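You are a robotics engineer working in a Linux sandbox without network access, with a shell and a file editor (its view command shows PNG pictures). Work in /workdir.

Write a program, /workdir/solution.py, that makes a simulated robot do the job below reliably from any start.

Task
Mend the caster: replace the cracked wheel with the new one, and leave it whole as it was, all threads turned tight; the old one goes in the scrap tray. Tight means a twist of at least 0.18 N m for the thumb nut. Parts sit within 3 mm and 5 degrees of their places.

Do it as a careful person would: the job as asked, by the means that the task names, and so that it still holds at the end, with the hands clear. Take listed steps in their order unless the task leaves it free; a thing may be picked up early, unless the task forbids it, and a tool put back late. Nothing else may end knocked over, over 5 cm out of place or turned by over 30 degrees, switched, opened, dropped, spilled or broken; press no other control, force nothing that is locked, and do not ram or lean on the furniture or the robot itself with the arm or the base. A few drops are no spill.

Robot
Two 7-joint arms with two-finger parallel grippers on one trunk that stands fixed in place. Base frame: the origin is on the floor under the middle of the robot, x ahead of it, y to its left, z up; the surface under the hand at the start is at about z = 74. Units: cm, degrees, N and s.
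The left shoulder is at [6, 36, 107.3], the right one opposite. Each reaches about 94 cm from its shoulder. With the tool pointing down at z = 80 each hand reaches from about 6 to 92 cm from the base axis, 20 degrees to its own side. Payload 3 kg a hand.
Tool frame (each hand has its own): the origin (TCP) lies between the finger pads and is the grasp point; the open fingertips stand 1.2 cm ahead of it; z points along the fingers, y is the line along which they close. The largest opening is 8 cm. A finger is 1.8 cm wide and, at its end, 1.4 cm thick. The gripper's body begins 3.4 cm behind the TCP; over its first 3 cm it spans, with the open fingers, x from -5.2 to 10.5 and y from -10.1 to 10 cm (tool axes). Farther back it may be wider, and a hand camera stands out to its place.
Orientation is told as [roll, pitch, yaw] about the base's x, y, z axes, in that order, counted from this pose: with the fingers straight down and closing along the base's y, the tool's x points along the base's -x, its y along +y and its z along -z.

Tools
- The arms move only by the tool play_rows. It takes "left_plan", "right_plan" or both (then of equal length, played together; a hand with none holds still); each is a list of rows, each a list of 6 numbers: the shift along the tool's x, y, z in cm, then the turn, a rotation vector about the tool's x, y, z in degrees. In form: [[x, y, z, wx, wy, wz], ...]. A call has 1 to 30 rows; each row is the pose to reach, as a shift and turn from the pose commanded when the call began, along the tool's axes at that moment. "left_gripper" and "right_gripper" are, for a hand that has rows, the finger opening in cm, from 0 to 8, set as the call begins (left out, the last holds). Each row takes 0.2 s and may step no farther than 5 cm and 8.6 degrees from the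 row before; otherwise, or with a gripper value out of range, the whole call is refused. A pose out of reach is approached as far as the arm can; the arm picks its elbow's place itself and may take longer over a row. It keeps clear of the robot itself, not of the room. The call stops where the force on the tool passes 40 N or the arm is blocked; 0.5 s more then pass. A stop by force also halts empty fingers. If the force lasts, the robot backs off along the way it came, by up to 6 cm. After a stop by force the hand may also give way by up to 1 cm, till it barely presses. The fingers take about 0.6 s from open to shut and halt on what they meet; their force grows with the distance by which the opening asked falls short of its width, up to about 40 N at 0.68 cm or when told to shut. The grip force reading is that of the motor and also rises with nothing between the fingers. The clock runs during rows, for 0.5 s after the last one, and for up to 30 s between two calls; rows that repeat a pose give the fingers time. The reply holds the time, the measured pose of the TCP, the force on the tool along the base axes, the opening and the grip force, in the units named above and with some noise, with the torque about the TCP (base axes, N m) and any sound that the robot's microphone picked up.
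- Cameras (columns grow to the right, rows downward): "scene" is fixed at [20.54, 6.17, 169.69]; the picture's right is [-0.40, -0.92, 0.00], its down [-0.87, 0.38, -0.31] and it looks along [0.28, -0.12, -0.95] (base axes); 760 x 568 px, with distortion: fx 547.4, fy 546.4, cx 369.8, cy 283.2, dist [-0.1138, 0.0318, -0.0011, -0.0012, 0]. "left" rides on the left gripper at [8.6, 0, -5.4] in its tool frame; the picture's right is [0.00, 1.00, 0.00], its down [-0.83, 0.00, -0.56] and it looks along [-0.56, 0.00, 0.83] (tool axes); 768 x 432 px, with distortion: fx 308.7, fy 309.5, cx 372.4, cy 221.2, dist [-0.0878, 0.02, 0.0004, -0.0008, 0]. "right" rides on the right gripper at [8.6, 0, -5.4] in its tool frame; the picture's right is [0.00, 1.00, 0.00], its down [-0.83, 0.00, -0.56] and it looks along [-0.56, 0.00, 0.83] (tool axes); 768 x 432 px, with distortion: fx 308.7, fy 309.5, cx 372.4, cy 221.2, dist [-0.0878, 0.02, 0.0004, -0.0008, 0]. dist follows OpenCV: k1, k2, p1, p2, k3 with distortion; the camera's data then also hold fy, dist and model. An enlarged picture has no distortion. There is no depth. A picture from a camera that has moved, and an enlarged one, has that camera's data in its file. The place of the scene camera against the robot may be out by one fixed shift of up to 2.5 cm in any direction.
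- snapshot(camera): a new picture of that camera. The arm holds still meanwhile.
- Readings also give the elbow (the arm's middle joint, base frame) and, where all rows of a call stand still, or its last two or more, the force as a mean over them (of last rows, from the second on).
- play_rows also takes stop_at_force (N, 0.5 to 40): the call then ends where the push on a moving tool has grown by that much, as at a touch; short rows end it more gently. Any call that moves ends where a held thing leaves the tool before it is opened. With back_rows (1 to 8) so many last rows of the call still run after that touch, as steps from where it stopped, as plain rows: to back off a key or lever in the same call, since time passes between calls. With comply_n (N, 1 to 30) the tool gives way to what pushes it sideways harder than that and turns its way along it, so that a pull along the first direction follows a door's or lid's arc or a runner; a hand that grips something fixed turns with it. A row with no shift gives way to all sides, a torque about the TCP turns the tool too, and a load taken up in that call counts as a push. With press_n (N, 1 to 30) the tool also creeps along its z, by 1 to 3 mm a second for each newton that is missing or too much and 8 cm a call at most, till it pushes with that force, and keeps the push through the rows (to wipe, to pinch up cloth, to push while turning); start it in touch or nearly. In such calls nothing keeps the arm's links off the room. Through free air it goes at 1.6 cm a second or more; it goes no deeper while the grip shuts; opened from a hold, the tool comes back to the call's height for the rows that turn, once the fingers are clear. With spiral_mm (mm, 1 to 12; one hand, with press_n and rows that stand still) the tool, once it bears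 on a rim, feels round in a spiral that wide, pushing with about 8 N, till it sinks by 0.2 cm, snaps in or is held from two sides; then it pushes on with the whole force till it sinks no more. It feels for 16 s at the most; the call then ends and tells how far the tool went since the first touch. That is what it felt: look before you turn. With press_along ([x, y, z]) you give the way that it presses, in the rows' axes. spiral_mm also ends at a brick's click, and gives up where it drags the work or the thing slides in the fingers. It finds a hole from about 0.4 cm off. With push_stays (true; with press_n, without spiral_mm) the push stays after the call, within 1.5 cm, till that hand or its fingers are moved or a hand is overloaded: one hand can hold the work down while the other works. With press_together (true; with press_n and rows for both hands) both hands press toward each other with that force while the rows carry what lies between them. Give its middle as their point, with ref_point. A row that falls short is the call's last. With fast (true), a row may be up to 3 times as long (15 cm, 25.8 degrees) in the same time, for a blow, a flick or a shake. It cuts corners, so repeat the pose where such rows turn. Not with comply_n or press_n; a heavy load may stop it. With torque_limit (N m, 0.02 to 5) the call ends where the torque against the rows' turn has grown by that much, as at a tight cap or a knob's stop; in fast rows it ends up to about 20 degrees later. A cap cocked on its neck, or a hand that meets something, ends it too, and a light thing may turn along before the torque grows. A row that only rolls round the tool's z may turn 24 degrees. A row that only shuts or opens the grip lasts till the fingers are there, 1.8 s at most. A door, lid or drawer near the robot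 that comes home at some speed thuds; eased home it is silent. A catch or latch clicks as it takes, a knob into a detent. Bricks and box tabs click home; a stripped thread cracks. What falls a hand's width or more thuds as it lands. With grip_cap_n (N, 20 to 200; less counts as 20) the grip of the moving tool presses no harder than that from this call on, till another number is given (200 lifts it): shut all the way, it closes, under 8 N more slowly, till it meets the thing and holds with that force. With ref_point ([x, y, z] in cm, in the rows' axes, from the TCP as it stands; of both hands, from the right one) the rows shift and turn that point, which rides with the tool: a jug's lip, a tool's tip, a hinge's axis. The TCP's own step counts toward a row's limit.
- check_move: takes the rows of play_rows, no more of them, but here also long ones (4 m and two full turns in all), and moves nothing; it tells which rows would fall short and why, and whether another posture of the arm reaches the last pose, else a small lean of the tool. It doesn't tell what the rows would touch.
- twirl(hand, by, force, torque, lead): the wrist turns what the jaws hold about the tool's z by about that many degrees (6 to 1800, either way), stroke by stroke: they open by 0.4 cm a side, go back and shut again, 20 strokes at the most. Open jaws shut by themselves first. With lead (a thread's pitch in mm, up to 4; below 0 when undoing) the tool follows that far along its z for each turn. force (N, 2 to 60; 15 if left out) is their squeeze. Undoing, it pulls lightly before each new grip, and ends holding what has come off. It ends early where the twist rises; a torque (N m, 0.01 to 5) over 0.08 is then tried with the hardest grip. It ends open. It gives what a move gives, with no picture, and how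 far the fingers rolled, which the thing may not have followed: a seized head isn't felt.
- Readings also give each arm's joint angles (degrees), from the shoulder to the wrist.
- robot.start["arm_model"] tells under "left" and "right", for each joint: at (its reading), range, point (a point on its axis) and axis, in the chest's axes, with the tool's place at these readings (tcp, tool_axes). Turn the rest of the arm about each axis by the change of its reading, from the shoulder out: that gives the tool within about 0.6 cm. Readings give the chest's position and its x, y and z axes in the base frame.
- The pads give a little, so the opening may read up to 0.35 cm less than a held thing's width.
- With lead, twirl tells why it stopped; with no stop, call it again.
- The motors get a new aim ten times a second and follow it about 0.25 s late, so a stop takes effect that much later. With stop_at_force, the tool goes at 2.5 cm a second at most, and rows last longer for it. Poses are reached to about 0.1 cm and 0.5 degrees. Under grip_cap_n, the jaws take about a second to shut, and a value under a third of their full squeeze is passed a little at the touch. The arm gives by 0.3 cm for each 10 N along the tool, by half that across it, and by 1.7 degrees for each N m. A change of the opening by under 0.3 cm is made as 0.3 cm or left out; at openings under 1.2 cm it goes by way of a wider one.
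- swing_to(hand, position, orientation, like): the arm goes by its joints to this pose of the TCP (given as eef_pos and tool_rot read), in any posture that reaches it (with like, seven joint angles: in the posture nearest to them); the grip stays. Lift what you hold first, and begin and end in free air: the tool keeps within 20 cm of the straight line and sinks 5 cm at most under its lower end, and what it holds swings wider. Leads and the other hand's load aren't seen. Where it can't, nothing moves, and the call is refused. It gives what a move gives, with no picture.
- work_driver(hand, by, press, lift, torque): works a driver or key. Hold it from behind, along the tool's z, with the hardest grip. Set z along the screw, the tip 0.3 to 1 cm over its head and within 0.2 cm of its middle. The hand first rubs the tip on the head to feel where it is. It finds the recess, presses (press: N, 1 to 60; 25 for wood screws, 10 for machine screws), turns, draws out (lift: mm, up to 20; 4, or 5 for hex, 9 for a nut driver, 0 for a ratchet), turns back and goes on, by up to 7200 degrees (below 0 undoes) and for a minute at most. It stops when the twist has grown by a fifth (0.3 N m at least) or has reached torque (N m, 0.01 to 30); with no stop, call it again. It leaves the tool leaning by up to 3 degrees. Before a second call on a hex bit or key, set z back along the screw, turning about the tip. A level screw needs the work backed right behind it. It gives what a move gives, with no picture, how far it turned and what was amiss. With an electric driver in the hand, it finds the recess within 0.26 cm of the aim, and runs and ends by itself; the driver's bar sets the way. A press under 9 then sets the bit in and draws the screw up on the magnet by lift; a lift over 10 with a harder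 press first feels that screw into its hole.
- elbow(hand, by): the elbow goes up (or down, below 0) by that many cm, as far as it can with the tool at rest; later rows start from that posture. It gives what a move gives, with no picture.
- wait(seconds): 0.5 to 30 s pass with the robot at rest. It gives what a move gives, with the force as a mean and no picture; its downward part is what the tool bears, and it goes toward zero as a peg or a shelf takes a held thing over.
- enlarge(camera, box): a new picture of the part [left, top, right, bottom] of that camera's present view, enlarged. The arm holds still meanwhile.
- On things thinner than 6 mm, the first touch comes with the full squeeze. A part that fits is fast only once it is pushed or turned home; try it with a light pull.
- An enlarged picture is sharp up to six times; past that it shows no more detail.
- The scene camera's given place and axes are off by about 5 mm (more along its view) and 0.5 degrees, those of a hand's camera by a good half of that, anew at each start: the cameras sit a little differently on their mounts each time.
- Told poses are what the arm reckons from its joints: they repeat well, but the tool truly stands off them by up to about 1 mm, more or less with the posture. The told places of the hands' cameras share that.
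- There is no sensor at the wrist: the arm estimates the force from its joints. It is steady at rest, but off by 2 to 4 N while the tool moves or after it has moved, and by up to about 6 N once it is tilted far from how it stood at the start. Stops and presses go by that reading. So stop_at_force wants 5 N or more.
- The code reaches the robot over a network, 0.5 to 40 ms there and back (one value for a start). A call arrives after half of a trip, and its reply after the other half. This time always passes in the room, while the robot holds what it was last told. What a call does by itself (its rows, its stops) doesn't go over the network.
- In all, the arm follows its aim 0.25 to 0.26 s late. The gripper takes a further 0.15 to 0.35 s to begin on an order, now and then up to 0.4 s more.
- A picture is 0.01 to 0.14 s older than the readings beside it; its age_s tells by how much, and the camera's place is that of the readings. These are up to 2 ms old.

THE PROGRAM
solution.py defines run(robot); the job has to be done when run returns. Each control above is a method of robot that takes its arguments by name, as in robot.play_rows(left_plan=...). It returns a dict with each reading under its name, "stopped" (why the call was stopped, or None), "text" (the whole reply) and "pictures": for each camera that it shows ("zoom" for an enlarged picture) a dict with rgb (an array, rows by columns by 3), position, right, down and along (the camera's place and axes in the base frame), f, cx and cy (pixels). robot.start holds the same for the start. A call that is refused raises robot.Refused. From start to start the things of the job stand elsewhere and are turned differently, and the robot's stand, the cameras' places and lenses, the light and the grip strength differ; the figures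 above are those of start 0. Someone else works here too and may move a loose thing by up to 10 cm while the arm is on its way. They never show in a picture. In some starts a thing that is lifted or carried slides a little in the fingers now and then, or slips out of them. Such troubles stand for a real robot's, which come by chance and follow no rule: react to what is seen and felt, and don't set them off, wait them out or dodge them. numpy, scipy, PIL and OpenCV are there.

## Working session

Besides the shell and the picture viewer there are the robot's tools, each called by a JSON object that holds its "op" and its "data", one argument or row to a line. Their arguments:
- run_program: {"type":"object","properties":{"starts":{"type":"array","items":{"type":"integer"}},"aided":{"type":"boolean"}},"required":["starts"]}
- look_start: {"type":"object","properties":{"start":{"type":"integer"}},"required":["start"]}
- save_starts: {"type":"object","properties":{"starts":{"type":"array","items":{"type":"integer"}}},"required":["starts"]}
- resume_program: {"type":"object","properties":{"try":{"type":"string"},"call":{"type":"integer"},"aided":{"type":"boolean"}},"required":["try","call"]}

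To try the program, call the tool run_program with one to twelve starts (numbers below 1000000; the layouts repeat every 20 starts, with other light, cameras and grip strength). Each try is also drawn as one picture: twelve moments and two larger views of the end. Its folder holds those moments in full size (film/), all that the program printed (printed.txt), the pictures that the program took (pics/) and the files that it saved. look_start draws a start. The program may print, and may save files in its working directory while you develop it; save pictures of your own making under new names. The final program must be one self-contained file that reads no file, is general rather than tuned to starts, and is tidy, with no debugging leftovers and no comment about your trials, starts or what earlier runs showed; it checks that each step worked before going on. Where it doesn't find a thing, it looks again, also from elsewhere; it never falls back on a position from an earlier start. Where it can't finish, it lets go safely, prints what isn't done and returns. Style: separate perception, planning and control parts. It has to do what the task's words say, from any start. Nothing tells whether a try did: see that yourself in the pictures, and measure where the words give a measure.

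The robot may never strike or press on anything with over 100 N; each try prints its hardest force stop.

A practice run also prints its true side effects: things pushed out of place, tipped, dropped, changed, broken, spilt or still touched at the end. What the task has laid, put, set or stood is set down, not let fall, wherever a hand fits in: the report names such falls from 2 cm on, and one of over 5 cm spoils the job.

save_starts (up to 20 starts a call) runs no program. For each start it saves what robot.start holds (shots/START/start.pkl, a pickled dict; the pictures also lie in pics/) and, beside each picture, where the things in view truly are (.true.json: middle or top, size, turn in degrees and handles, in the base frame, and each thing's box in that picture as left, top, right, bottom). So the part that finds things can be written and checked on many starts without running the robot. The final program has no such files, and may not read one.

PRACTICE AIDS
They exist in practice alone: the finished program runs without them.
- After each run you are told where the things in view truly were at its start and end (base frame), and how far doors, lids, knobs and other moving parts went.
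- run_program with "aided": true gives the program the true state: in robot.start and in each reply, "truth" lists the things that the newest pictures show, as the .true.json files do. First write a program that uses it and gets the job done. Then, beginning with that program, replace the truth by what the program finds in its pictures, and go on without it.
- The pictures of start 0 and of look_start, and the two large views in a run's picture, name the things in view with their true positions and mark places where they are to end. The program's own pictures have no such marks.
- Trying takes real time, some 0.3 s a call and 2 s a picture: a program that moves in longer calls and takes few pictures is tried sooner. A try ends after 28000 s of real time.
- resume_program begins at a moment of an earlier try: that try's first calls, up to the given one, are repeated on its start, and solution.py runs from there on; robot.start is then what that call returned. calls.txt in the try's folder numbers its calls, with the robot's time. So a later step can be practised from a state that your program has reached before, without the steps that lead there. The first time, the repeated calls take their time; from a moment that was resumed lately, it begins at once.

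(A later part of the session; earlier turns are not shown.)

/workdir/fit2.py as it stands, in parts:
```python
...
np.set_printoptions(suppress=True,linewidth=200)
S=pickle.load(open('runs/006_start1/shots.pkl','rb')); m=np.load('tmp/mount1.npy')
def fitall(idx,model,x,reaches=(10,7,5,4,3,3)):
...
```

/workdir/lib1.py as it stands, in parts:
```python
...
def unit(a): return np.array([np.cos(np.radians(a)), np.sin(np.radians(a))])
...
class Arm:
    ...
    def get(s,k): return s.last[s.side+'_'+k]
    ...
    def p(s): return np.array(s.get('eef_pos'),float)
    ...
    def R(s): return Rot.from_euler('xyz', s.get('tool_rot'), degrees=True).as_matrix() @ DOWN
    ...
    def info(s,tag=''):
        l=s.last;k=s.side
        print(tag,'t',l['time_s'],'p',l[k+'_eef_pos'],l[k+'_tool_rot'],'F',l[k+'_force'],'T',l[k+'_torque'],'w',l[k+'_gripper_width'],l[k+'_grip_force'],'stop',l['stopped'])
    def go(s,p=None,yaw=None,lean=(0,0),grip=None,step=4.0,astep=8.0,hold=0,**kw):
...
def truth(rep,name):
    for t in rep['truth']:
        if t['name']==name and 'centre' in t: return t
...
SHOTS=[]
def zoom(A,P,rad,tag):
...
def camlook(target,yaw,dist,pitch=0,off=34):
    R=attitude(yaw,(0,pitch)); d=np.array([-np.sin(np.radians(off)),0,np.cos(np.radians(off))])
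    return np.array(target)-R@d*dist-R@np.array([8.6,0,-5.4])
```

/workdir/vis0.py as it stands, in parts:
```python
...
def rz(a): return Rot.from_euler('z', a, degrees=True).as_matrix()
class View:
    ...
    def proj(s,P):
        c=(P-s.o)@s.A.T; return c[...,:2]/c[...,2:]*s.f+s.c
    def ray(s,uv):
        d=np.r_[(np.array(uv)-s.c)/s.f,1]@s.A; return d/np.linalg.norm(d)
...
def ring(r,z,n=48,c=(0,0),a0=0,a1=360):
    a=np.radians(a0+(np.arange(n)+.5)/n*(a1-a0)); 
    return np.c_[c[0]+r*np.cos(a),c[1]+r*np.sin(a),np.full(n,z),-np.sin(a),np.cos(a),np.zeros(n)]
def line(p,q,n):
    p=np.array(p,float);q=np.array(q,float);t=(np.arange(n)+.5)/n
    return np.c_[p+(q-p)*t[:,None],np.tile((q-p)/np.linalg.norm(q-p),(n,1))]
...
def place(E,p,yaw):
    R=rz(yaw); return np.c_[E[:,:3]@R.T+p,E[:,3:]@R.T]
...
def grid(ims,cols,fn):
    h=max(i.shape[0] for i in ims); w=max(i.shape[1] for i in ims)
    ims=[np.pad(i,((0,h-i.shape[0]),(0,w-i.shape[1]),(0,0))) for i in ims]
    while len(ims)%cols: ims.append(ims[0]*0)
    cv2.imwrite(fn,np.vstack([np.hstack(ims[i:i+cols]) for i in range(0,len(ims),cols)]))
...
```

View /workdir/tmp/a.png

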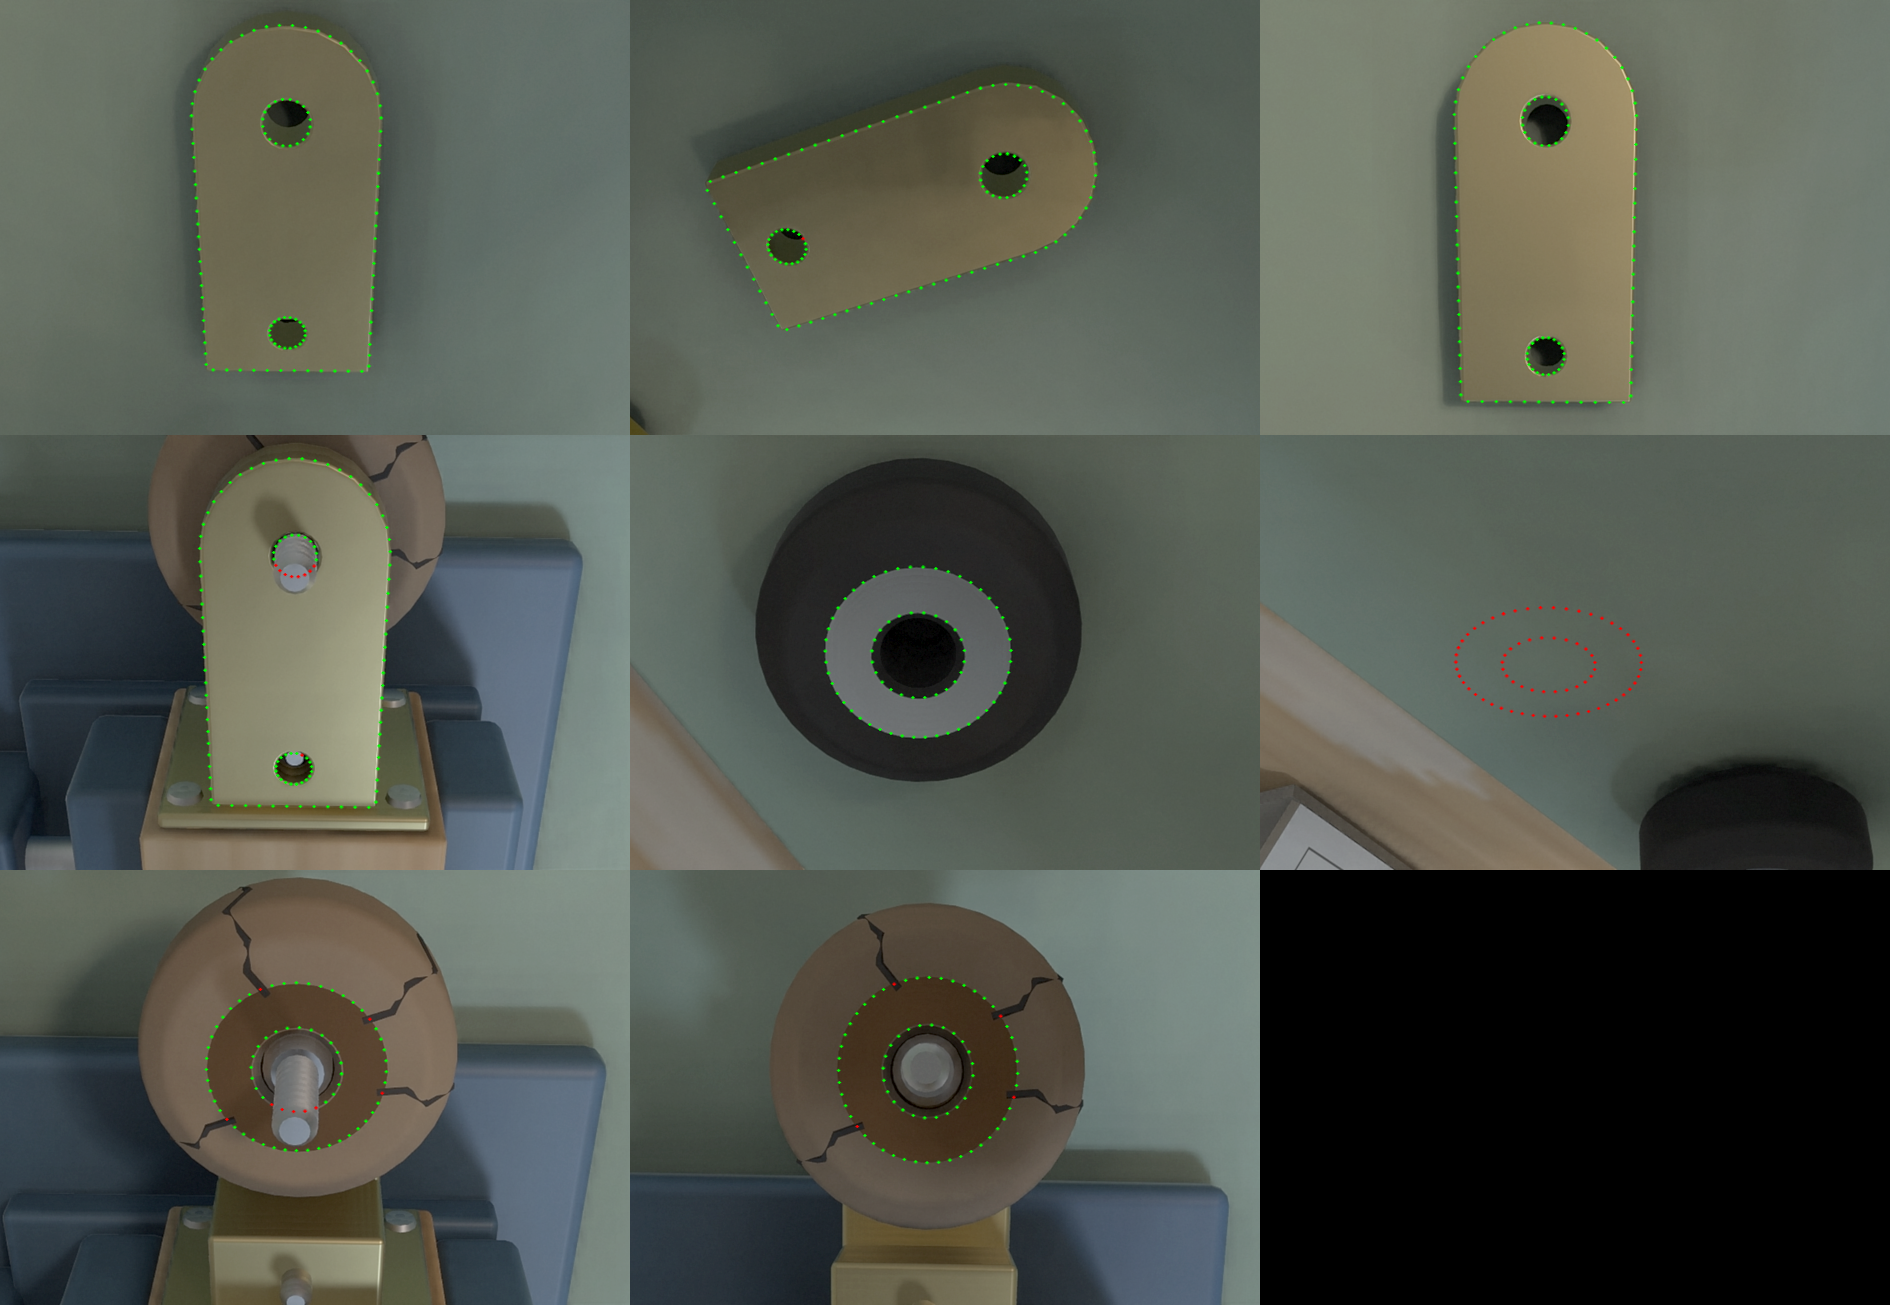

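```bash
cd /workdir; cat > e4.py <<'EOF'
def run(robot):
    A=Arm(robot,'right'); ax=np.array([45.4,-5.6]); th=-124; Y=th+180
    c=ax-unit(th)*6+unit(th+90)*2
    for dy,pitch,d,off in [(0,25,30,25),(0,-15,30,34),(90,-15,30,34),(-80,-15,30,34),(170,-5,30,34)]:
        P=[*c,79]; A.go(camlook(P,Y+dy,d,pitch,off),Y+dy,(0,pitch),hold=2); zoom(A,P,9,'vise')
    P=[45,-25,75.8]
    A.go([45,-25,100],Y)
    A.go(camlook(P,Y,20,-35,42),Y,(0,-35),hold=2); zoom(A,P,2,'nutside'); A.info()
    A.go([45,-25,100],Y)
    P=[50,-8,75]
    A.go(camlook(P,0,45,25,25),0,(0,25),hold=2); A.info(); robot.snapshot(camera='right')
EOF
cat lib1.py e4.py > solution.py
```

```text
(no output)
```

{"op": "resume_program", "data": {
  "try": "006_start1",
  "call": 141,
  "aided": true
}}

```text
start 1: the program ran to its end; ended at 372 s after 19 calls; force stops 0; side effects: none; picture: runs/007_start1/film.png
truly, at the start (base frame, cm): caster vise middle [50.4, -1.6, 79.0], turned -123.0 degrees; new wheel middle [63.2, -21.0, 75.8], turned 139.0 degrees; side plate middle [46.3, -4.3, 81.8], turned -123.0 degrees; thumb nut middle [45.5, -5.6, 83.0], turned -123.0 degrees; cracked wheel middle [45.5, -5.6, 80.2], turned -123.0 degrees; scrap tray top [40.4, 16.3, 75.3], turned -89.0 degrees; caster work board middle [50.0, -8.5, 74.4], turned -89.0 degrees; scrap tray middle [40.4, 16.3, 76.0], turned -89.0 degrees; caster leaflet middle [83.6, 3.6, 87.3], turned -95.0 degrees
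truly, at the end (base frame, cm): caster vise middle [50.3, -1.6, 79.0], turned -124.0 degrees; new wheel middle [63.7, -11.2, 75.8], turned 141.0 degrees; side plate middle [43.1, -32.9, 75.3], turned -123.0 degrees; thumb nut middle [45.0, -25.0, 75.7], turned 57.0 degrees; cracked wheel middle [40.2, 16.4, 76.2], turned -90.0 degrees; scrap tray top [40.4, 16.3, 75.3], turned -89.0 degrees; caster work board middle [50.0, -8.5, 74.4], turned -89.0 degrees; scrap tray middle [40.4, 16.3, 76.0], turned -89.0 degrees; caster leaflet middle [83.6, 3.6, 87.3], turned -95.0 degrees
 t 366.4 p [39.73, -32.85, 80.86] [0.1, -34.7, 56.0] F [-1.0, 1.3, 1.4] T [-0.17, -0.23, -0.09] w 7.99 0.1 stop None
 t 371.5 p [55.5, -8.08, 111.43] [0.0, 24.8, 0.1] F [-0.8, -0.2, 0.2] T [-0.03, -0.43, 0.06] w 7.99 0.1 stop None
```

```bash
cd /workdir; cat > fit3.py <<'EOF'
from vis0 import *
S=pickle.load(open('runs/007_start1/shots.pkl','rb')); m=np.load('tmp/mount1.npy')
ims=[]
for s in S:
    im=np.clip(255*(s['pic']['rgb'][:,:,::-1]/255.)**0.65,0,255).astype(np.uint8).copy()
    for x in range(0,768,50):
        cv2.line(im,(x,0),(x,6),(0,255,255)); cv2.putText(im,str(x),(x,16),0,.35,(0,255,255))
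    for y in range(0,432,50):
        cv2.line(im,(0,y),(6,y),(0,255,255)); cv2.putText(im,str(y),(8,y+4),0,.35,(0,255,255))
    ims.append(im[:432])
grid(ims,2,'tmp/a.png')
EOF
python3 fit3.py; ls runs/007_start1/pics | tail -4
```

```text
176_zoom.json
176_zoom.png
179_right.json
179_right.png
```

View /workdir/tmp/a.png

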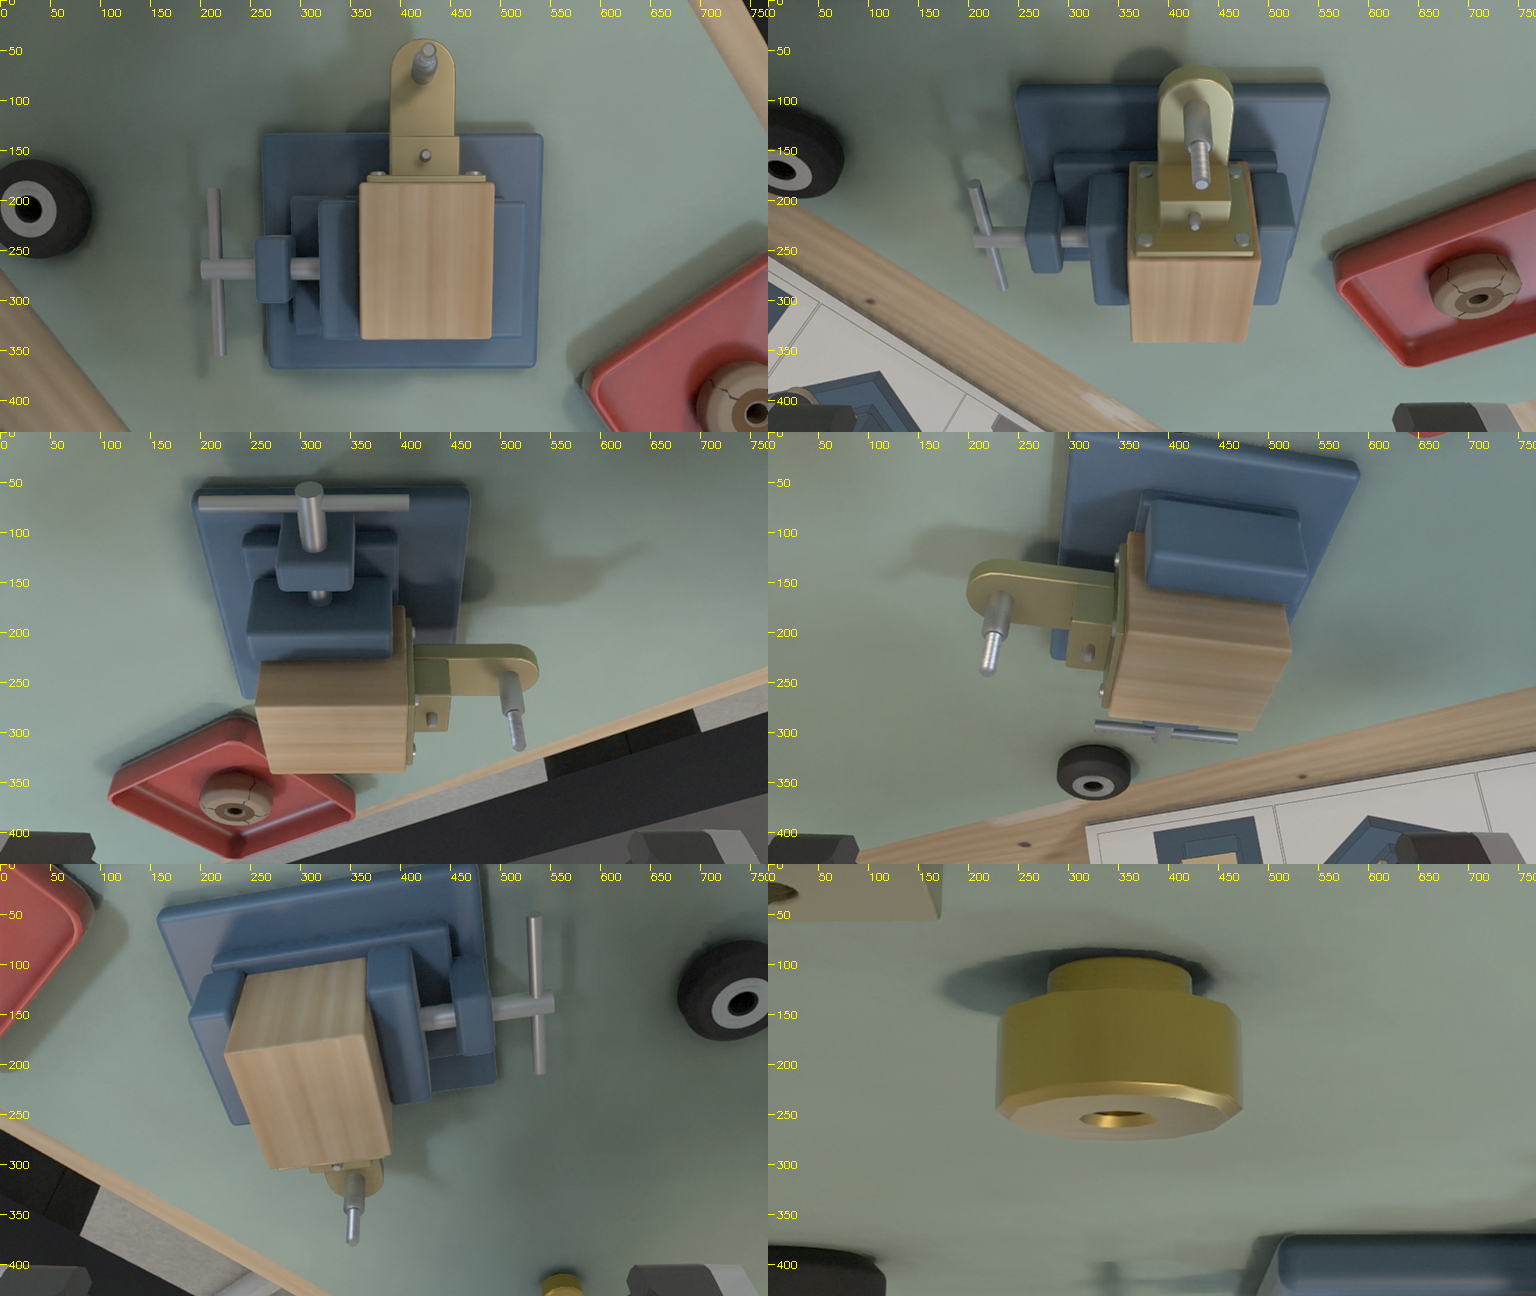

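```bash
cd /workdir; cat > fit3.py <<'EOF'
from vis0 import *
from fit2 import fitall
np.set_printoptions(suppress=True,linewidth=200,precision=2)
S=pickle.load(open('runs/007_start1/shots.pkl','rb')); m=np.load('tmp/mount1.npy')
V=[View(s['pic'],m) for s in S]
O=np.array([45.40,-5.59,75.02]); R=rz(-124)
def tri(name,**o):
    A=np.zeros((3,3));b=np.zeros(3)
    for k,uv in o.items():
        v=V[int(k[1])]; d=v.ray(uv); P=np.eye(3)-np.outer(d,d); A+=P; b+=P@v.o
    print(name,R.T@(np.linalg.solve(A,b)-O))
tri('base FL',v0=(261,133),v1=(247,85))
tri('base FR',v0=(544,133),v1=(562,87))
tri('base BL',v0=(268,368),v2=(192,62),v4=(484,0))
tri('base BR',v0=(537,367),v3=(592,33),v4=(157,49))
tri('block FL',v0=(360,183),v1=(360,258),v2=(409,274))
tri('block FR',v0=(494,183),v1=(492,258),v2=(406,339))
tri('block BL',v0=(360,339),v1=(363,343),v2=(256,274))
tri('block BR',v0=(492,339),v1=(478,342),v2=(271,341))
tri('stud',v0=(428,50),v1=(434,184),v2=(519,315),v3=(219,240),v4=(353,378))
tri('dowel',v0=(425,155),v1=(426,227),v2=(433,292))
tri('handle F',v0=(214,189),v1=(207,181),v2=(409,70))
tri('handle B',v0=(220,355),v1=(234,290),v2=(199,71))
tri('screw end',v0=(201,269),v2=(309,58))
tri('post FL',v0=(256,236),v2=(353,155))
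tri('post BL',v0=(258,302),v2=(277,155))
tri('jaw FL',v0=(320,202),v2=(392,200))
tri('jaw BL',v0=(322,338),v2=(247,200))
tri('fixjaw FR',v0=(526,203),v3=(379,133))
tri('fixjaw BR',v0=(522,336),v3=(538,133))
tri('step FL',v0=(390,137),v1=(392,201))
tri('step FR',v0=(459,137),v1=(463,201))
tri('flange L',v0=(367,176),v1=(369,252))
tri('flange R',v0=(486,176),v1=(485,252))
tri('lower tip',v0=(422,39),v1=(429,79),v3=(199,163))
EOF
python3 fit3.py
cat > fit4.py <<'EOF'
from fit2 import *
def fork(d):
    zs,rs,zd,rd,zl,wl,xs,zt,ws,xf,zf,wf,xb,zb,wb,xr,yr,zr,rr=d
    return np.vstack([ring(rs,zs,16),ring(rd,zd,10,(-3.62,0)),ring(wl,zl,20,a0=-90,a1=90),line((0,wl,zl),(-2,wl,zl),8),line((0,-wl,zl),(-2,-wl,zl),8),
      line((xs,-ws,zt),(xs,ws,zt),10),line((xs,ws,zt),(-4.3,ws,zt),6),line((xs,-ws,zt),(-4.3,-ws,zt),6),
      line((xf,-wf,zf),(xf,wf,zf),14),line((xb,-wb,zb),(xb,wb,zb),14),line((xb,wb,zb),(xb-6,wb,zb),14),line((xb,-wb,zb),(xb-6,-wb,zb),14)])
d=np.array([8.15,.2,6.95,.13,4.4,1.4,-2.9,6.4,1.4,-4.45,7.9,2.3,-4.7,8.2,2.55,0,0,0,0])
x,im=fitall(range(36,42),lambda x,k:place(fork(x[3:]),[x[0],x[1],75.02],x[2]),np.r_[45.4,-5.59,-124,d],(8,6,5,4,3,3))
grid([i[:,70:700] for i in im],3,'tmp/a.png')
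EOF
python3 fit4.py
```

```text
base FL [-1.91  7.54  0.44]
base FR [-1.94 -6.01  0.59]
base BL [-13.44   7.6    0.82]
base BR [-13.45  -6.1    0.52]
block FL [-4.68  2.56  7.74]
block FR [-4.7  -2.58  7.67]
block BL [-10.76   2.6    7.8 ]
block BR [-10.81  -2.64   7.71]
stud [-0.   -0.    8.12]
dowel [-3.59  0.04  6.97]
handle F [-4.71  9.21  3.48]
handle B [-12.29   9.26   3.68]
screw end [-8.28  9.9   3.75]
post FL [-6.78  7.01  5.69]
post BL [-9.56  7.02  5.67]
jaw FL [-5.35  4.33  5.49]
jaw BL [-11.13   4.34   5.45]
fixjaw FR [-5.29 -4.19  5.9 ]
fixjaw BR [-11.1   -4.4    5.02]
step FL [-2.81  1.38  6.35]
step FR [-2.82 -1.36  6.35]
flange L [-4.42  2.27  7.55]
flange R [-4.43 -2.27  7.56]
lower tip [1.38 0.04 4.32]
[  45.404   -5.589 -123.885    8.253    0.206    7.032    0.145    4.274    1.403   -2.903    6.305    1.412   -4.554    7.922    2.157   -4.791    7.806    2.565    0.       0.       0.       0.   ] 0.58 [np.float64(0.54), np.float64(0.63), np.float64(0.73), np.float64(0.68), np.float64(0.69), np.float64(0.52)]
```

View /workdir/tmp/a.png

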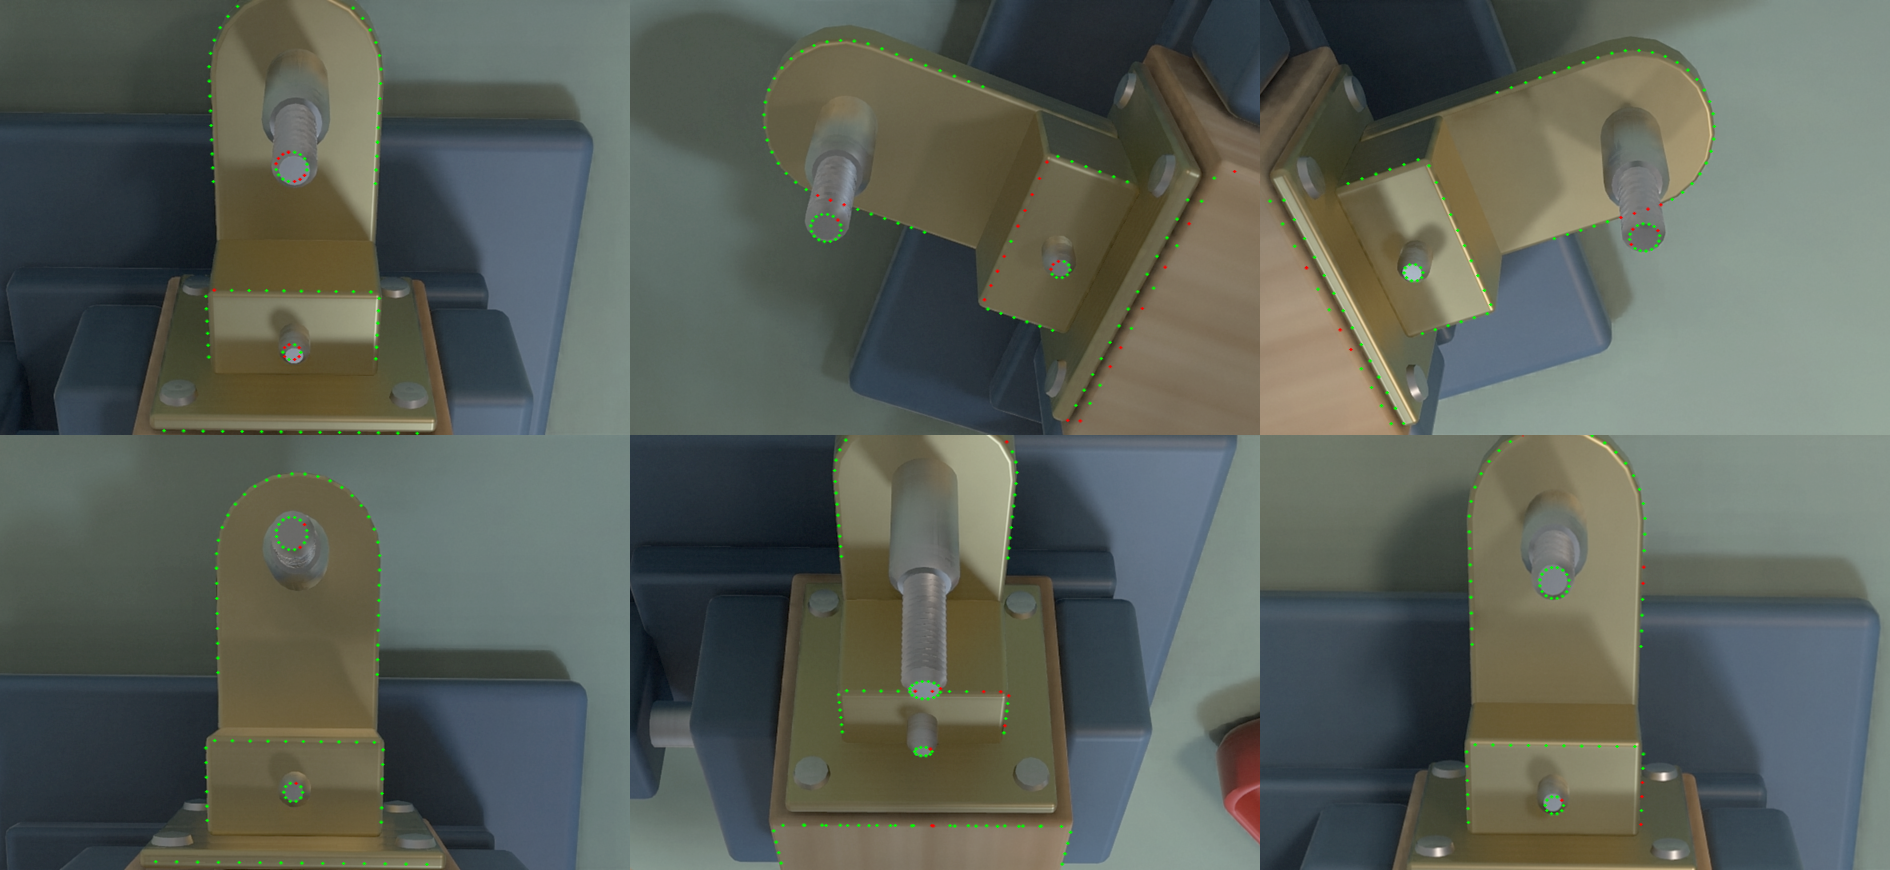

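```bash
cd /workdir; cat > e5.py <<'EOF'
def run(robot):
    A=Arm(robot,'right'); Y=56
    A.go([45.4,-5.6,100],Y); A.go([45.4,-5.6,88],Y); A.info()
    def rel(rows,**kw):
        A.last=robot.play_rows(right_plan=[[float(x) for x in r] for r in rows],**kw)
    p0=A.p; R0=A.R
    def rep(tag): print(tag,(R0.T@(A.p-p0)).round(2),Rot.from_matrix(R0.T@A.R).as_rotvec(degrees=True).round(1),A.get('force'),A.last.get('right_mean force'))
    for k in range(3): rel([[0]*6]*2); rep('still')
    A.last=robot.wait(seconds=2); rep('wait')
    for k in range(6): rel([[0.03,0,0,0,0,0]]); rep('x+.03')
    for k in range(6): rel([[-0.03,0,0,0,0,0]]); rep('x-.03')
    for k in range(6): rel([[0,0.03,0,0,0,0]]*3); rep('y+.03')
    for k in range(6): rel([[0,-0.03,0,0,0,0]]*3); rep('y-.03')
    for k in range(4): rel([[0,0,0.5,0,0,0]]); rep('z+.5')
    for k in range(4): rel([[0,0,-0.1*i,0,0,0] for i in range(1,6)]); rep('z-.5 slow')
    for k in range(4): rel([[0,0,0,0,0,0.3]]); rep('rz')
    rel([[0,0,0.1*i,0,0,0] for i in range(1,21)],stop_at_force=5); rep(A.last['stopped'])
    rel([[0,0,-0.1*i,0,0,0] for i in range(1,21)],stop_at_force=5); rep(A.last['stopped'])
    rel([[0,0,0.1*i,0,0,0] for i in range(1,21)],stop_at_force=5); rep(A.last['stopped'])
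    print(robot.check_move(right_plan=[[-40,0,0,0,0,0]]))
    print(robot.check_move(right_plan=[[-4,0,0,0,0,0]]))
EOF
cat lib1.py e5.py > solution.py
```

```text
(no output)
```

{"op": "resume_program", "data": {
  "try": "006_start1",
  "call": 141
}}

```text
start 1: the program ran to its end; ended at 390 s after 47 calls; force stops 0; side effects: none; picture: runs/008_start1/film.png
truly, at the start (base frame, cm): caster vise middle [50.4, -1.6, 79.0], turned -123.0 degrees; new wheel middle [63.2, -21.0, 75.8], turned 139.0 degrees; side plate middle [46.3, -4.3, 81.8], turned -123.0 degrees; thumb nut middle [45.5, -5.6, 83.0], turned -123.0 degrees; cracked wheel middle [45.5, -5.6, 80.2], turned -123.0 degrees; scrap tray top [40.4, 16.3, 75.3], turned -89.0 degrees; caster work board middle [50.0, -8.5, 74.4], turned -89.0 degrees; scrap tray middle [40.4, 16.3, 76.0], turned -89.0 degrees; caster leaflet middle [83.6, 3.6, 87.3], turned -95.0 degrees
truly, at the end (base frame, cm): caster vise middle [50.3, -1.6, 79.0], turned -124.0 degrees; new wheel middle [63.7, -11.2, 75.8], turned 141.0 degrees; side plate middle [43.1, -32.9, 75.3], turned -123.0 degrees; cracked wheel middle [40.2, 16.4, 76.2], turned -90.0 degrees; scrap tray top [40.4, 16.3, 75.3], turned -89.0 degrees; caster work board middle [50.0, -8.5, 74.4], turned -89.0 degrees; scrap tray middle [40.4, 16.3, 76.0], turned -89.0 degrees; caster leaflet middle [83.6, 3.6, 87.3], turned -95.0 degrees
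 0.05] [ 0.1 -0.1 -0. ] [0.0, 1.4, 0.9] None
x-.03 [-0.04 -0.03  0.05] [ 0.1 -0.1 -0. ] [0.1, 1.5, 0.8] None
y+.03 [-0.04 -0.03  0.05] [ 0.1 -0.1 -0. ] [0.1, 1.5, 0.8] [0.03, 1.44, 0.83]
y+.03 [-0.07  0.05  0.07] [ 0.1 -0.1 -0. ] [0.0, 1.0, 0.8] [-0.05, 1.06, 0.82]
y+.03 [-0.07  0.05  0.07] [ 0.1 -0.1 -0. ] [0.0, 1.1, 0.8] [-0.05, 1.06, 0.81]
y+.03 [-0.07  0.05  0.07] [ 0.1 -0.1 -0. ] [0.0, 1.1, 0.8] [-0.04, 1.09, 0.81]
y+.03 [-0.1   0.15  0.04] [ 0.1 -0.1 -0. ] [0.0, 0.8, 0.7] [-0.06, 0.8, 0.69]
y+.03 [-0.1   0.15  0.04] [ 0.1 -0.1 -0. ] [0.0, 0.7, 0.6] [-0.02, 0.77, 0.69]
y-.03 [-0.1   0.15  0.04] [ 0.1 -0.1 -0. ] [0.0, 0.8, 0.7] [-0.01, 0.77, 0.67]
y-.03 [-0.1   0.15  0.04] [ 0.1 -0.1 -0. ] [0.0, 0.7, 0.7] [0.0, 0.79, 0.67]
y-.03 [-0.06  0.05  0.05] [ 0.1 -0.1  0.1] [-0.3, 1.3, 0.6] [-0.29, 1.3, 0.63]
y-.03 [-0.07  0.06  0.05] [ 0.1 -0.1 -0. ] [-0.2, 1.3, 0.6] [-0.29, 1.31, 0.63]
y-.03 [-0.07  0.06  0.05] [ 0.1 -0.1 -0. ] [-0.3, 1.3, 0.7] [-0.3, 1.31, 0.65]
y-.03 [-0.01 -0.04  0.05] [ 0.1 -0.1 -0. ] [-0.2, 1.6, 0.8] [-0.19, 1.59, 0.78]
z+.5 [-0.01 -0.08  0.49] [ 0.1 -0.1  0.1] [-0.6, 1.4, 1.6] None
z+.5 [-0.04 -0.02  1.06] [ 0.1 -0.1 -0. ] [-1.0, 0.4, 3.3] None
z+.5 [-0.02 -0.01  1.52] [ 0.1 -0.1 -0. ] [0.1, -0.8, 3.8] None
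z+.5 [-0.04 -0.03  2.03] [ 0.1 -0.1 -0. ] [0.2, 0.0, 3.0] None
z-.5 slow [ 0.02 -0.03  1.55] [ 0.1 -0.1 -0. ] [-0.2, 0.7, 0.4] None
z-.5 slow [-0.02 -0.04  1.04] [ 0.1 -0.1 -0. ] [-0.2, 0.3, -0.4] None
z-.5 slow [-0.01 -0.01  0.52] [ 0.1 -0.1 -0. ] [-0.5, 0.9, -1.4] None
z-.5 slow [ 0.02 -0.01  0.01] [ 0.1 -0.1  0.1] [0.0, 0.3, -1.5] None
rz [ 0.01 -0.01  0.02] [ 0.1 -0.1 -0. ] [0.0, 0.4, -1.5] None
rz [ 0.01 -0.01  0.02] [ 0.1 -0.1  0.6] [-0.8, -0.2, -2.0] None
rz [ 0.01 -0.01  0.02] [ 0.1 -0.1  0.5] [-0.8, -0.1, -2.0] None
rz [ 0.01 -0.01  0.02] [ 0.1 -0.1  1.1] [-0.8, 0.2, -1.5] None
None [-0.1  -0.01  2.04] [ 0.1 -0.1  1.1] [0.4, 0.1, 2.5] None
None [-0.01 -0.01 -0.02] [ 0.1 -0.1  1.1] [0.2, 0.5, -0.3] None
None [-0.06 -0.01  1.97] [ 0.1 -0.1  1.1] [1.0, -0.4, 2.5] None
{'stopped': None, 'text': 'right hand would fall short: row 1 (row 1: the arm would meet the other arm; short by 18.0 cm and 0.0 degrees; no clear posture reaches the last pose from here)', 'right hand would fall short': 'row 1 (row 1: the arm would meet the other arm; short by 18.0 cm and 0.0 degrees; no clear posture reaches the last pose from here)', 'pictures': {}}
{'stopped': None, 'text': 'every row is in reach', 'every row is in reach': '', 'pictures': {}}
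```

```bash
cd /workdir; head -18 runs/008_start1/printed.txt; tail -50 runs/008_start1/calls.txt | head -24
```

```text
 t 337.3 p [45.3, -5.61, 87.99] [0.1, 0.1, 56.1] F [-0.1, 2.1, 1.9] T [-0.02, -0.15, -0.06] w 7.99 0.0 stop None
still [-0.04 -0.04  0.02] [ 0.1 -0.1 -0. ] [-0.2, 1.9, 1.7] [-0.15, 1.87, 1.67]
still [-0.04 -0.04  0.02] [ 0.1 -0.1 -0. ] [-0.1, 1.8, 1.7] [-0.16, 1.89, 1.63]
still [-0.04 -0.04  0.02] [ 0.1 -0.1 -0. ] [-0.2, 1.9, 1.7] [-0.15, 1.9, 1.64]
wait [-0.04 -0.04  0.02] [ 0.1 -0.1 -0. ] [0.0, 1.9, 1.6] [-0.13, 1.9, 1.63]
x+.03 [-0.04 -0.04  0.02] [ 0.1 -0.1 -0. ] [-0.1, 1.9, 1.7] None
x+.03 [-0.04 -0.04  0.02] [ 0.1 -0.1 -0. ] [-0.1, 2.0, 1.6] None
x+.03 [ 0.06 -0.    0.03] [ 0.1 -0.1  0.1] [0.2, 2.0, 1.6] None
x+.03 [ 0.06 -0.    0.03] [ 0.1 -0.1 -0. ] [0.3, 2.0, 1.7] None
x+.03 [ 0.06 -0.    0.03] [ 0.1 -0.1 -0. ] [0.2, 2.0, 1.6] None
x+.03 [0.14 0.01 0.04] [ 0.1 -0.1  0.1] [0.6, 2.3, 1.8] None
x-.03 [0.15 0.02 0.04] [ 0.1 -0.1 -0. ] [0.6, 2.2, 1.8] None
x-.03 [ 0.06 -0.02  0.05] [ 0.1 -0.1 -0. ] [0.0, 1.9, 1.3] None
x-.03 [ 0.06 -0.02  0.04] [ 0.1 -0.1 -0. ] [0.0, 1.8, 1.4] None
x-.03 [ 0.06 -0.02  0.04] [ 0.1 -0.1 -0. ] [0.1, 1.8, 1.4] None
x-.03 [-0.04 -0.02  0.05] [ 0.1 -0.1 -0. ] [0.0, 1.4, 0.9] None
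x-.03 [-0.04 -0.03  0.05] [ 0.1 -0.1 -0. ] [0.1, 1.5, 0.8] None
y+.03 [-0.04 -0.03  0.05] [ 0.1 -0.1 -0. ] [0.1, 1.5, 0.8] [0.03, 1.44, 0.83]
139 333.6 s play_rows
140 333.7 s enlarge
141 334.4 s play_rows
142 336.1 s play_rows
143 337.3 s play_rows
144 338.2 s play_rows
145 339.1 s play_rows
146 340.0 s play_rows
147 342.6 s wait
148 343.3 s play_rows
149 344.0 s play_rows
150 344.7 s play_rows
151 345.4 s play_rows
152 346.1 s play_rows
153 346.9 s play_rows
154 347.6 s play_rows
155 348.3 s play_rows
156 349.0 s play_rows
157 349.8 s play_rows
158 350.5 s play_rows
159 351.2 s play_rows
160 352.3 s play_rows
161 353.4 s play_rows
162 354.6 s play_rows
```

```bash
cd /workdir; cat > e6.py <<'EOF'
def run(robot):
    A=Arm(robot,'right'); L=Arm(robot,'left')
    L.go([48,18,100],0); A.last=L.last
    A.go([48,-25,106],80); A.go([48,-18,100],90,(0,-45),hold=2); L.last=A.last
    for yaw,w in ((0,8),(-90,8),(-90,3)):
        L.go([48,18,98],yaw,grip=w,hold=3); A.last=L.last
        zoom(A,[48,18,104],13,'hand'); SHOTS[-1]['L']=(L.p,L.R); pickle.dump(SHOTS,open('shots.pkl','wb'))
EOF
cat lib1.py e6.py > solution.py
```

```text
(no output)
```

{"op": "run_program", "data": {
  "starts": [1],
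  "aided": true
}}

```text
start 1: the program ran to its end; ended at 13 s after 9 calls; force stops 0; side effects: none; picture: runs/009_start1/film.png
truly, at the start (base frame, cm): caster vise middle [50.4, -1.6, 79.0], turned -123.0 degrees; new wheel middle [63.2, -21.0, 75.8], turned 139.0 degrees; side plate middle [46.3, -4.3, 81.8], turned -123.0 degrees; thumb nut middle [45.5, -5.6, 83.0], turned -123.0 degrees; cracked wheel middle [45.5, -5.6, 80.2], turned -123.0 degrees; scrap tray top [40.4, 16.3, 75.3], turned -89.0 degrees; caster work board middle [50.0, -8.5, 74.4], turned -89.0 degrees; scrap tray middle [40.4, 16.3, 76.0], turned -89.0 degrees; caster leaflet middle [83.6, 3.6, 87.3], turned -95.0 degrees
truly, at the end (base frame, cm): caster vise middle [50.4, -1.6, 79.0], turned -123.0 degrees; new wheel middle [63.2, -21.0, 75.8], turned 139.0 degrees; side plate middle [46.3, -4.3, 81.8], turned -123.0 degrees; thumb nut middle [45.5, -5.6, 83.0], turned -123.0 degrees; cracked wheel middle [45.5, -5.6, 80.2], turned -123.0 degrees; scrap tray top [40.4, 16.3, 75.3], turned -89.0 degrees; scrap tray middle [40.4, 16.3, 76.0], turned -89.0 degrees; caster work board middle [50.0, -8.5, 74.4], turned -89.0 degrees; caster leaflet middle [83.6, 3.6, 87.3], turned -95.0 degrees
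```

```bash
cd /workdir; cat > fit5.py <<'EOF'
from vis0 import *
S=pickle.load(open('runs/009_start1/shots.pkl','rb')); m=np.load('tmp/mount1.npy'); ims=[]
for s in S:
    v=View(s['pic'],m); p,R=s['L']
    gx,gz=np.meshgrid(np.arange(-14,14,0.045),np.arange(-3,20,0.045))
    P=np.stack([48+gx,18+0*gx,p[2]+gz[::-1]],-1); q=v.proj(P).astype(np.float32)
    im=cv2.remap(np.clip(255*(v.rgb[:,:,::-1]/255.)**0.7,0,255).astype(np.uint8),q[...,0],q[...,1],cv2.INTER_LINEAR)
    for k in range(-14,15,2):
        x=int((k+14)/.045); cv2.line(im,(x,0),(x,600),(0,200,200) if k else (0,0,255),1); cv2.putText(im,str(k),(x,12),0,.35,(0,255,255))
    for k in range(-2,20,2):
        y=int((20-k)/.045); cv2.line(im,(0,y),(700,y),(0,200,200) if k else (0,0,255),1); cv2.putText(im,str(k),(2,y),0,.35,(0,255,255))
    ims.append(im)
grid(ims,3,'tmp/a.png')
EOF
python3 fit5.py
```

```text
(no output)
```

View /workdir/tmp/a.png

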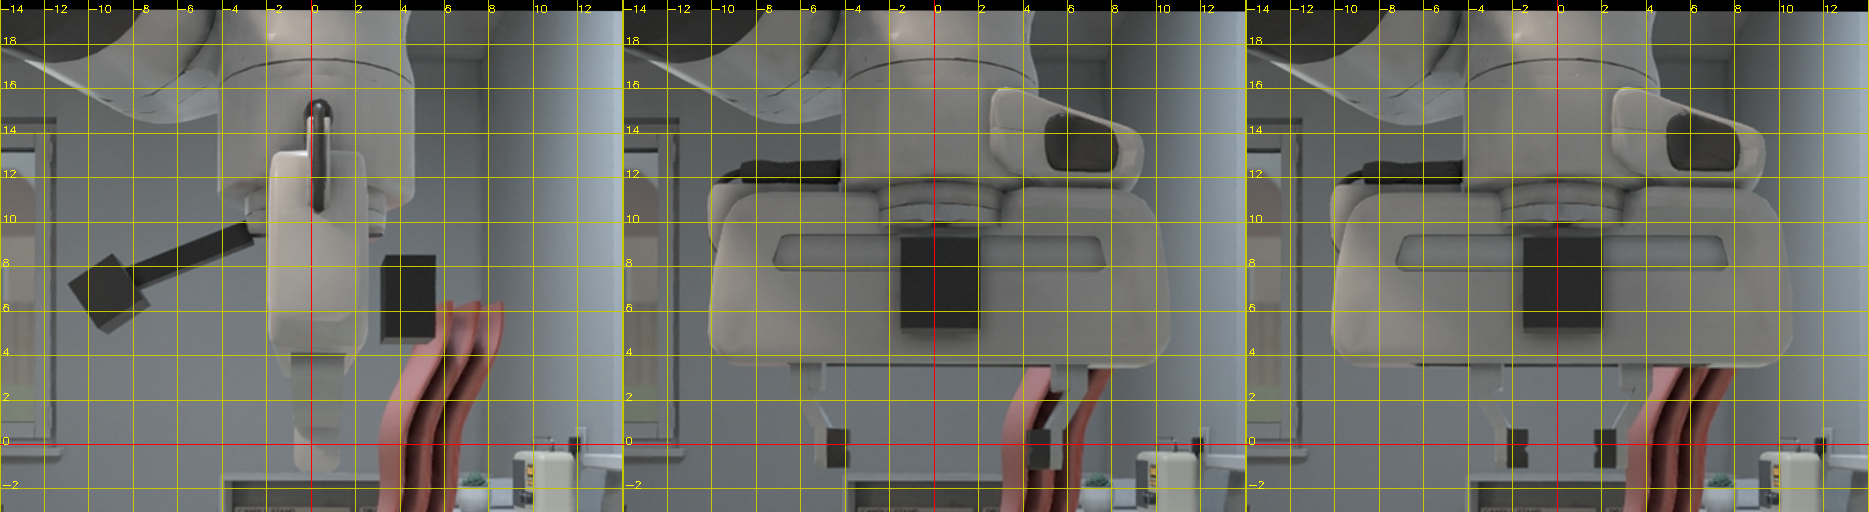

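```bash
cd /workdir; cat > e7.py <<'EOF'
def run(robot):
    A=Arm(robot,'right'); L=Arm(robot,'left')
    L.go([L.p[0],L.p[1],110],0); L.go([36,42,110],0); A.last=L.last
    A.go([A.p[0],A.p[1],112],0)
    A.go([49,-4,116],0,(0,15),hold=2); A.info()
    r=robot.snapshot(camera='right'); SHOTS.append(dict(tag='survey',pic=r['pictures']['right'],truth=r['truth']))
    r=robot.snapshot(camera='scene'); SHOTS.append(dict(tag='scene',pic=r['pictures']['scene'],truth=r['truth']))
    nut=np.array(truth(r,'thumb nut')['centre']); th=truth(r,'side plate')['yaw']; Y=th+180; ax=nut[:2]
    w=truth(r,'new wheel')['centre']
    zoom(A,[*(ax-unit(th)*6),79],12,'vise'); zoom(A,w,14,'wheel')
    A.go([*ax,100],Y)
    P=[*(ax-unit(th)*1.5),82.5]
    for dy,pitch,d,off in [(0,0,20,25),(0,0,13,42),(-80,0,13,42),(80,0,13,42),(0,22,15,25),(0,-15,15,40)]:
        try:
            A.go(camlook(P,Y+dy,d,pitch,off),Y+dy,(0,pitch),hold=2); zoom(A,P,3.3,'caster')
        except RuntimeError as e: print('unreachable',dy,pitch,str(e).split('out of reach')[1][:150])
EOF
cat lib1.py e7.py > solution.py
```

```text
(no output)
```

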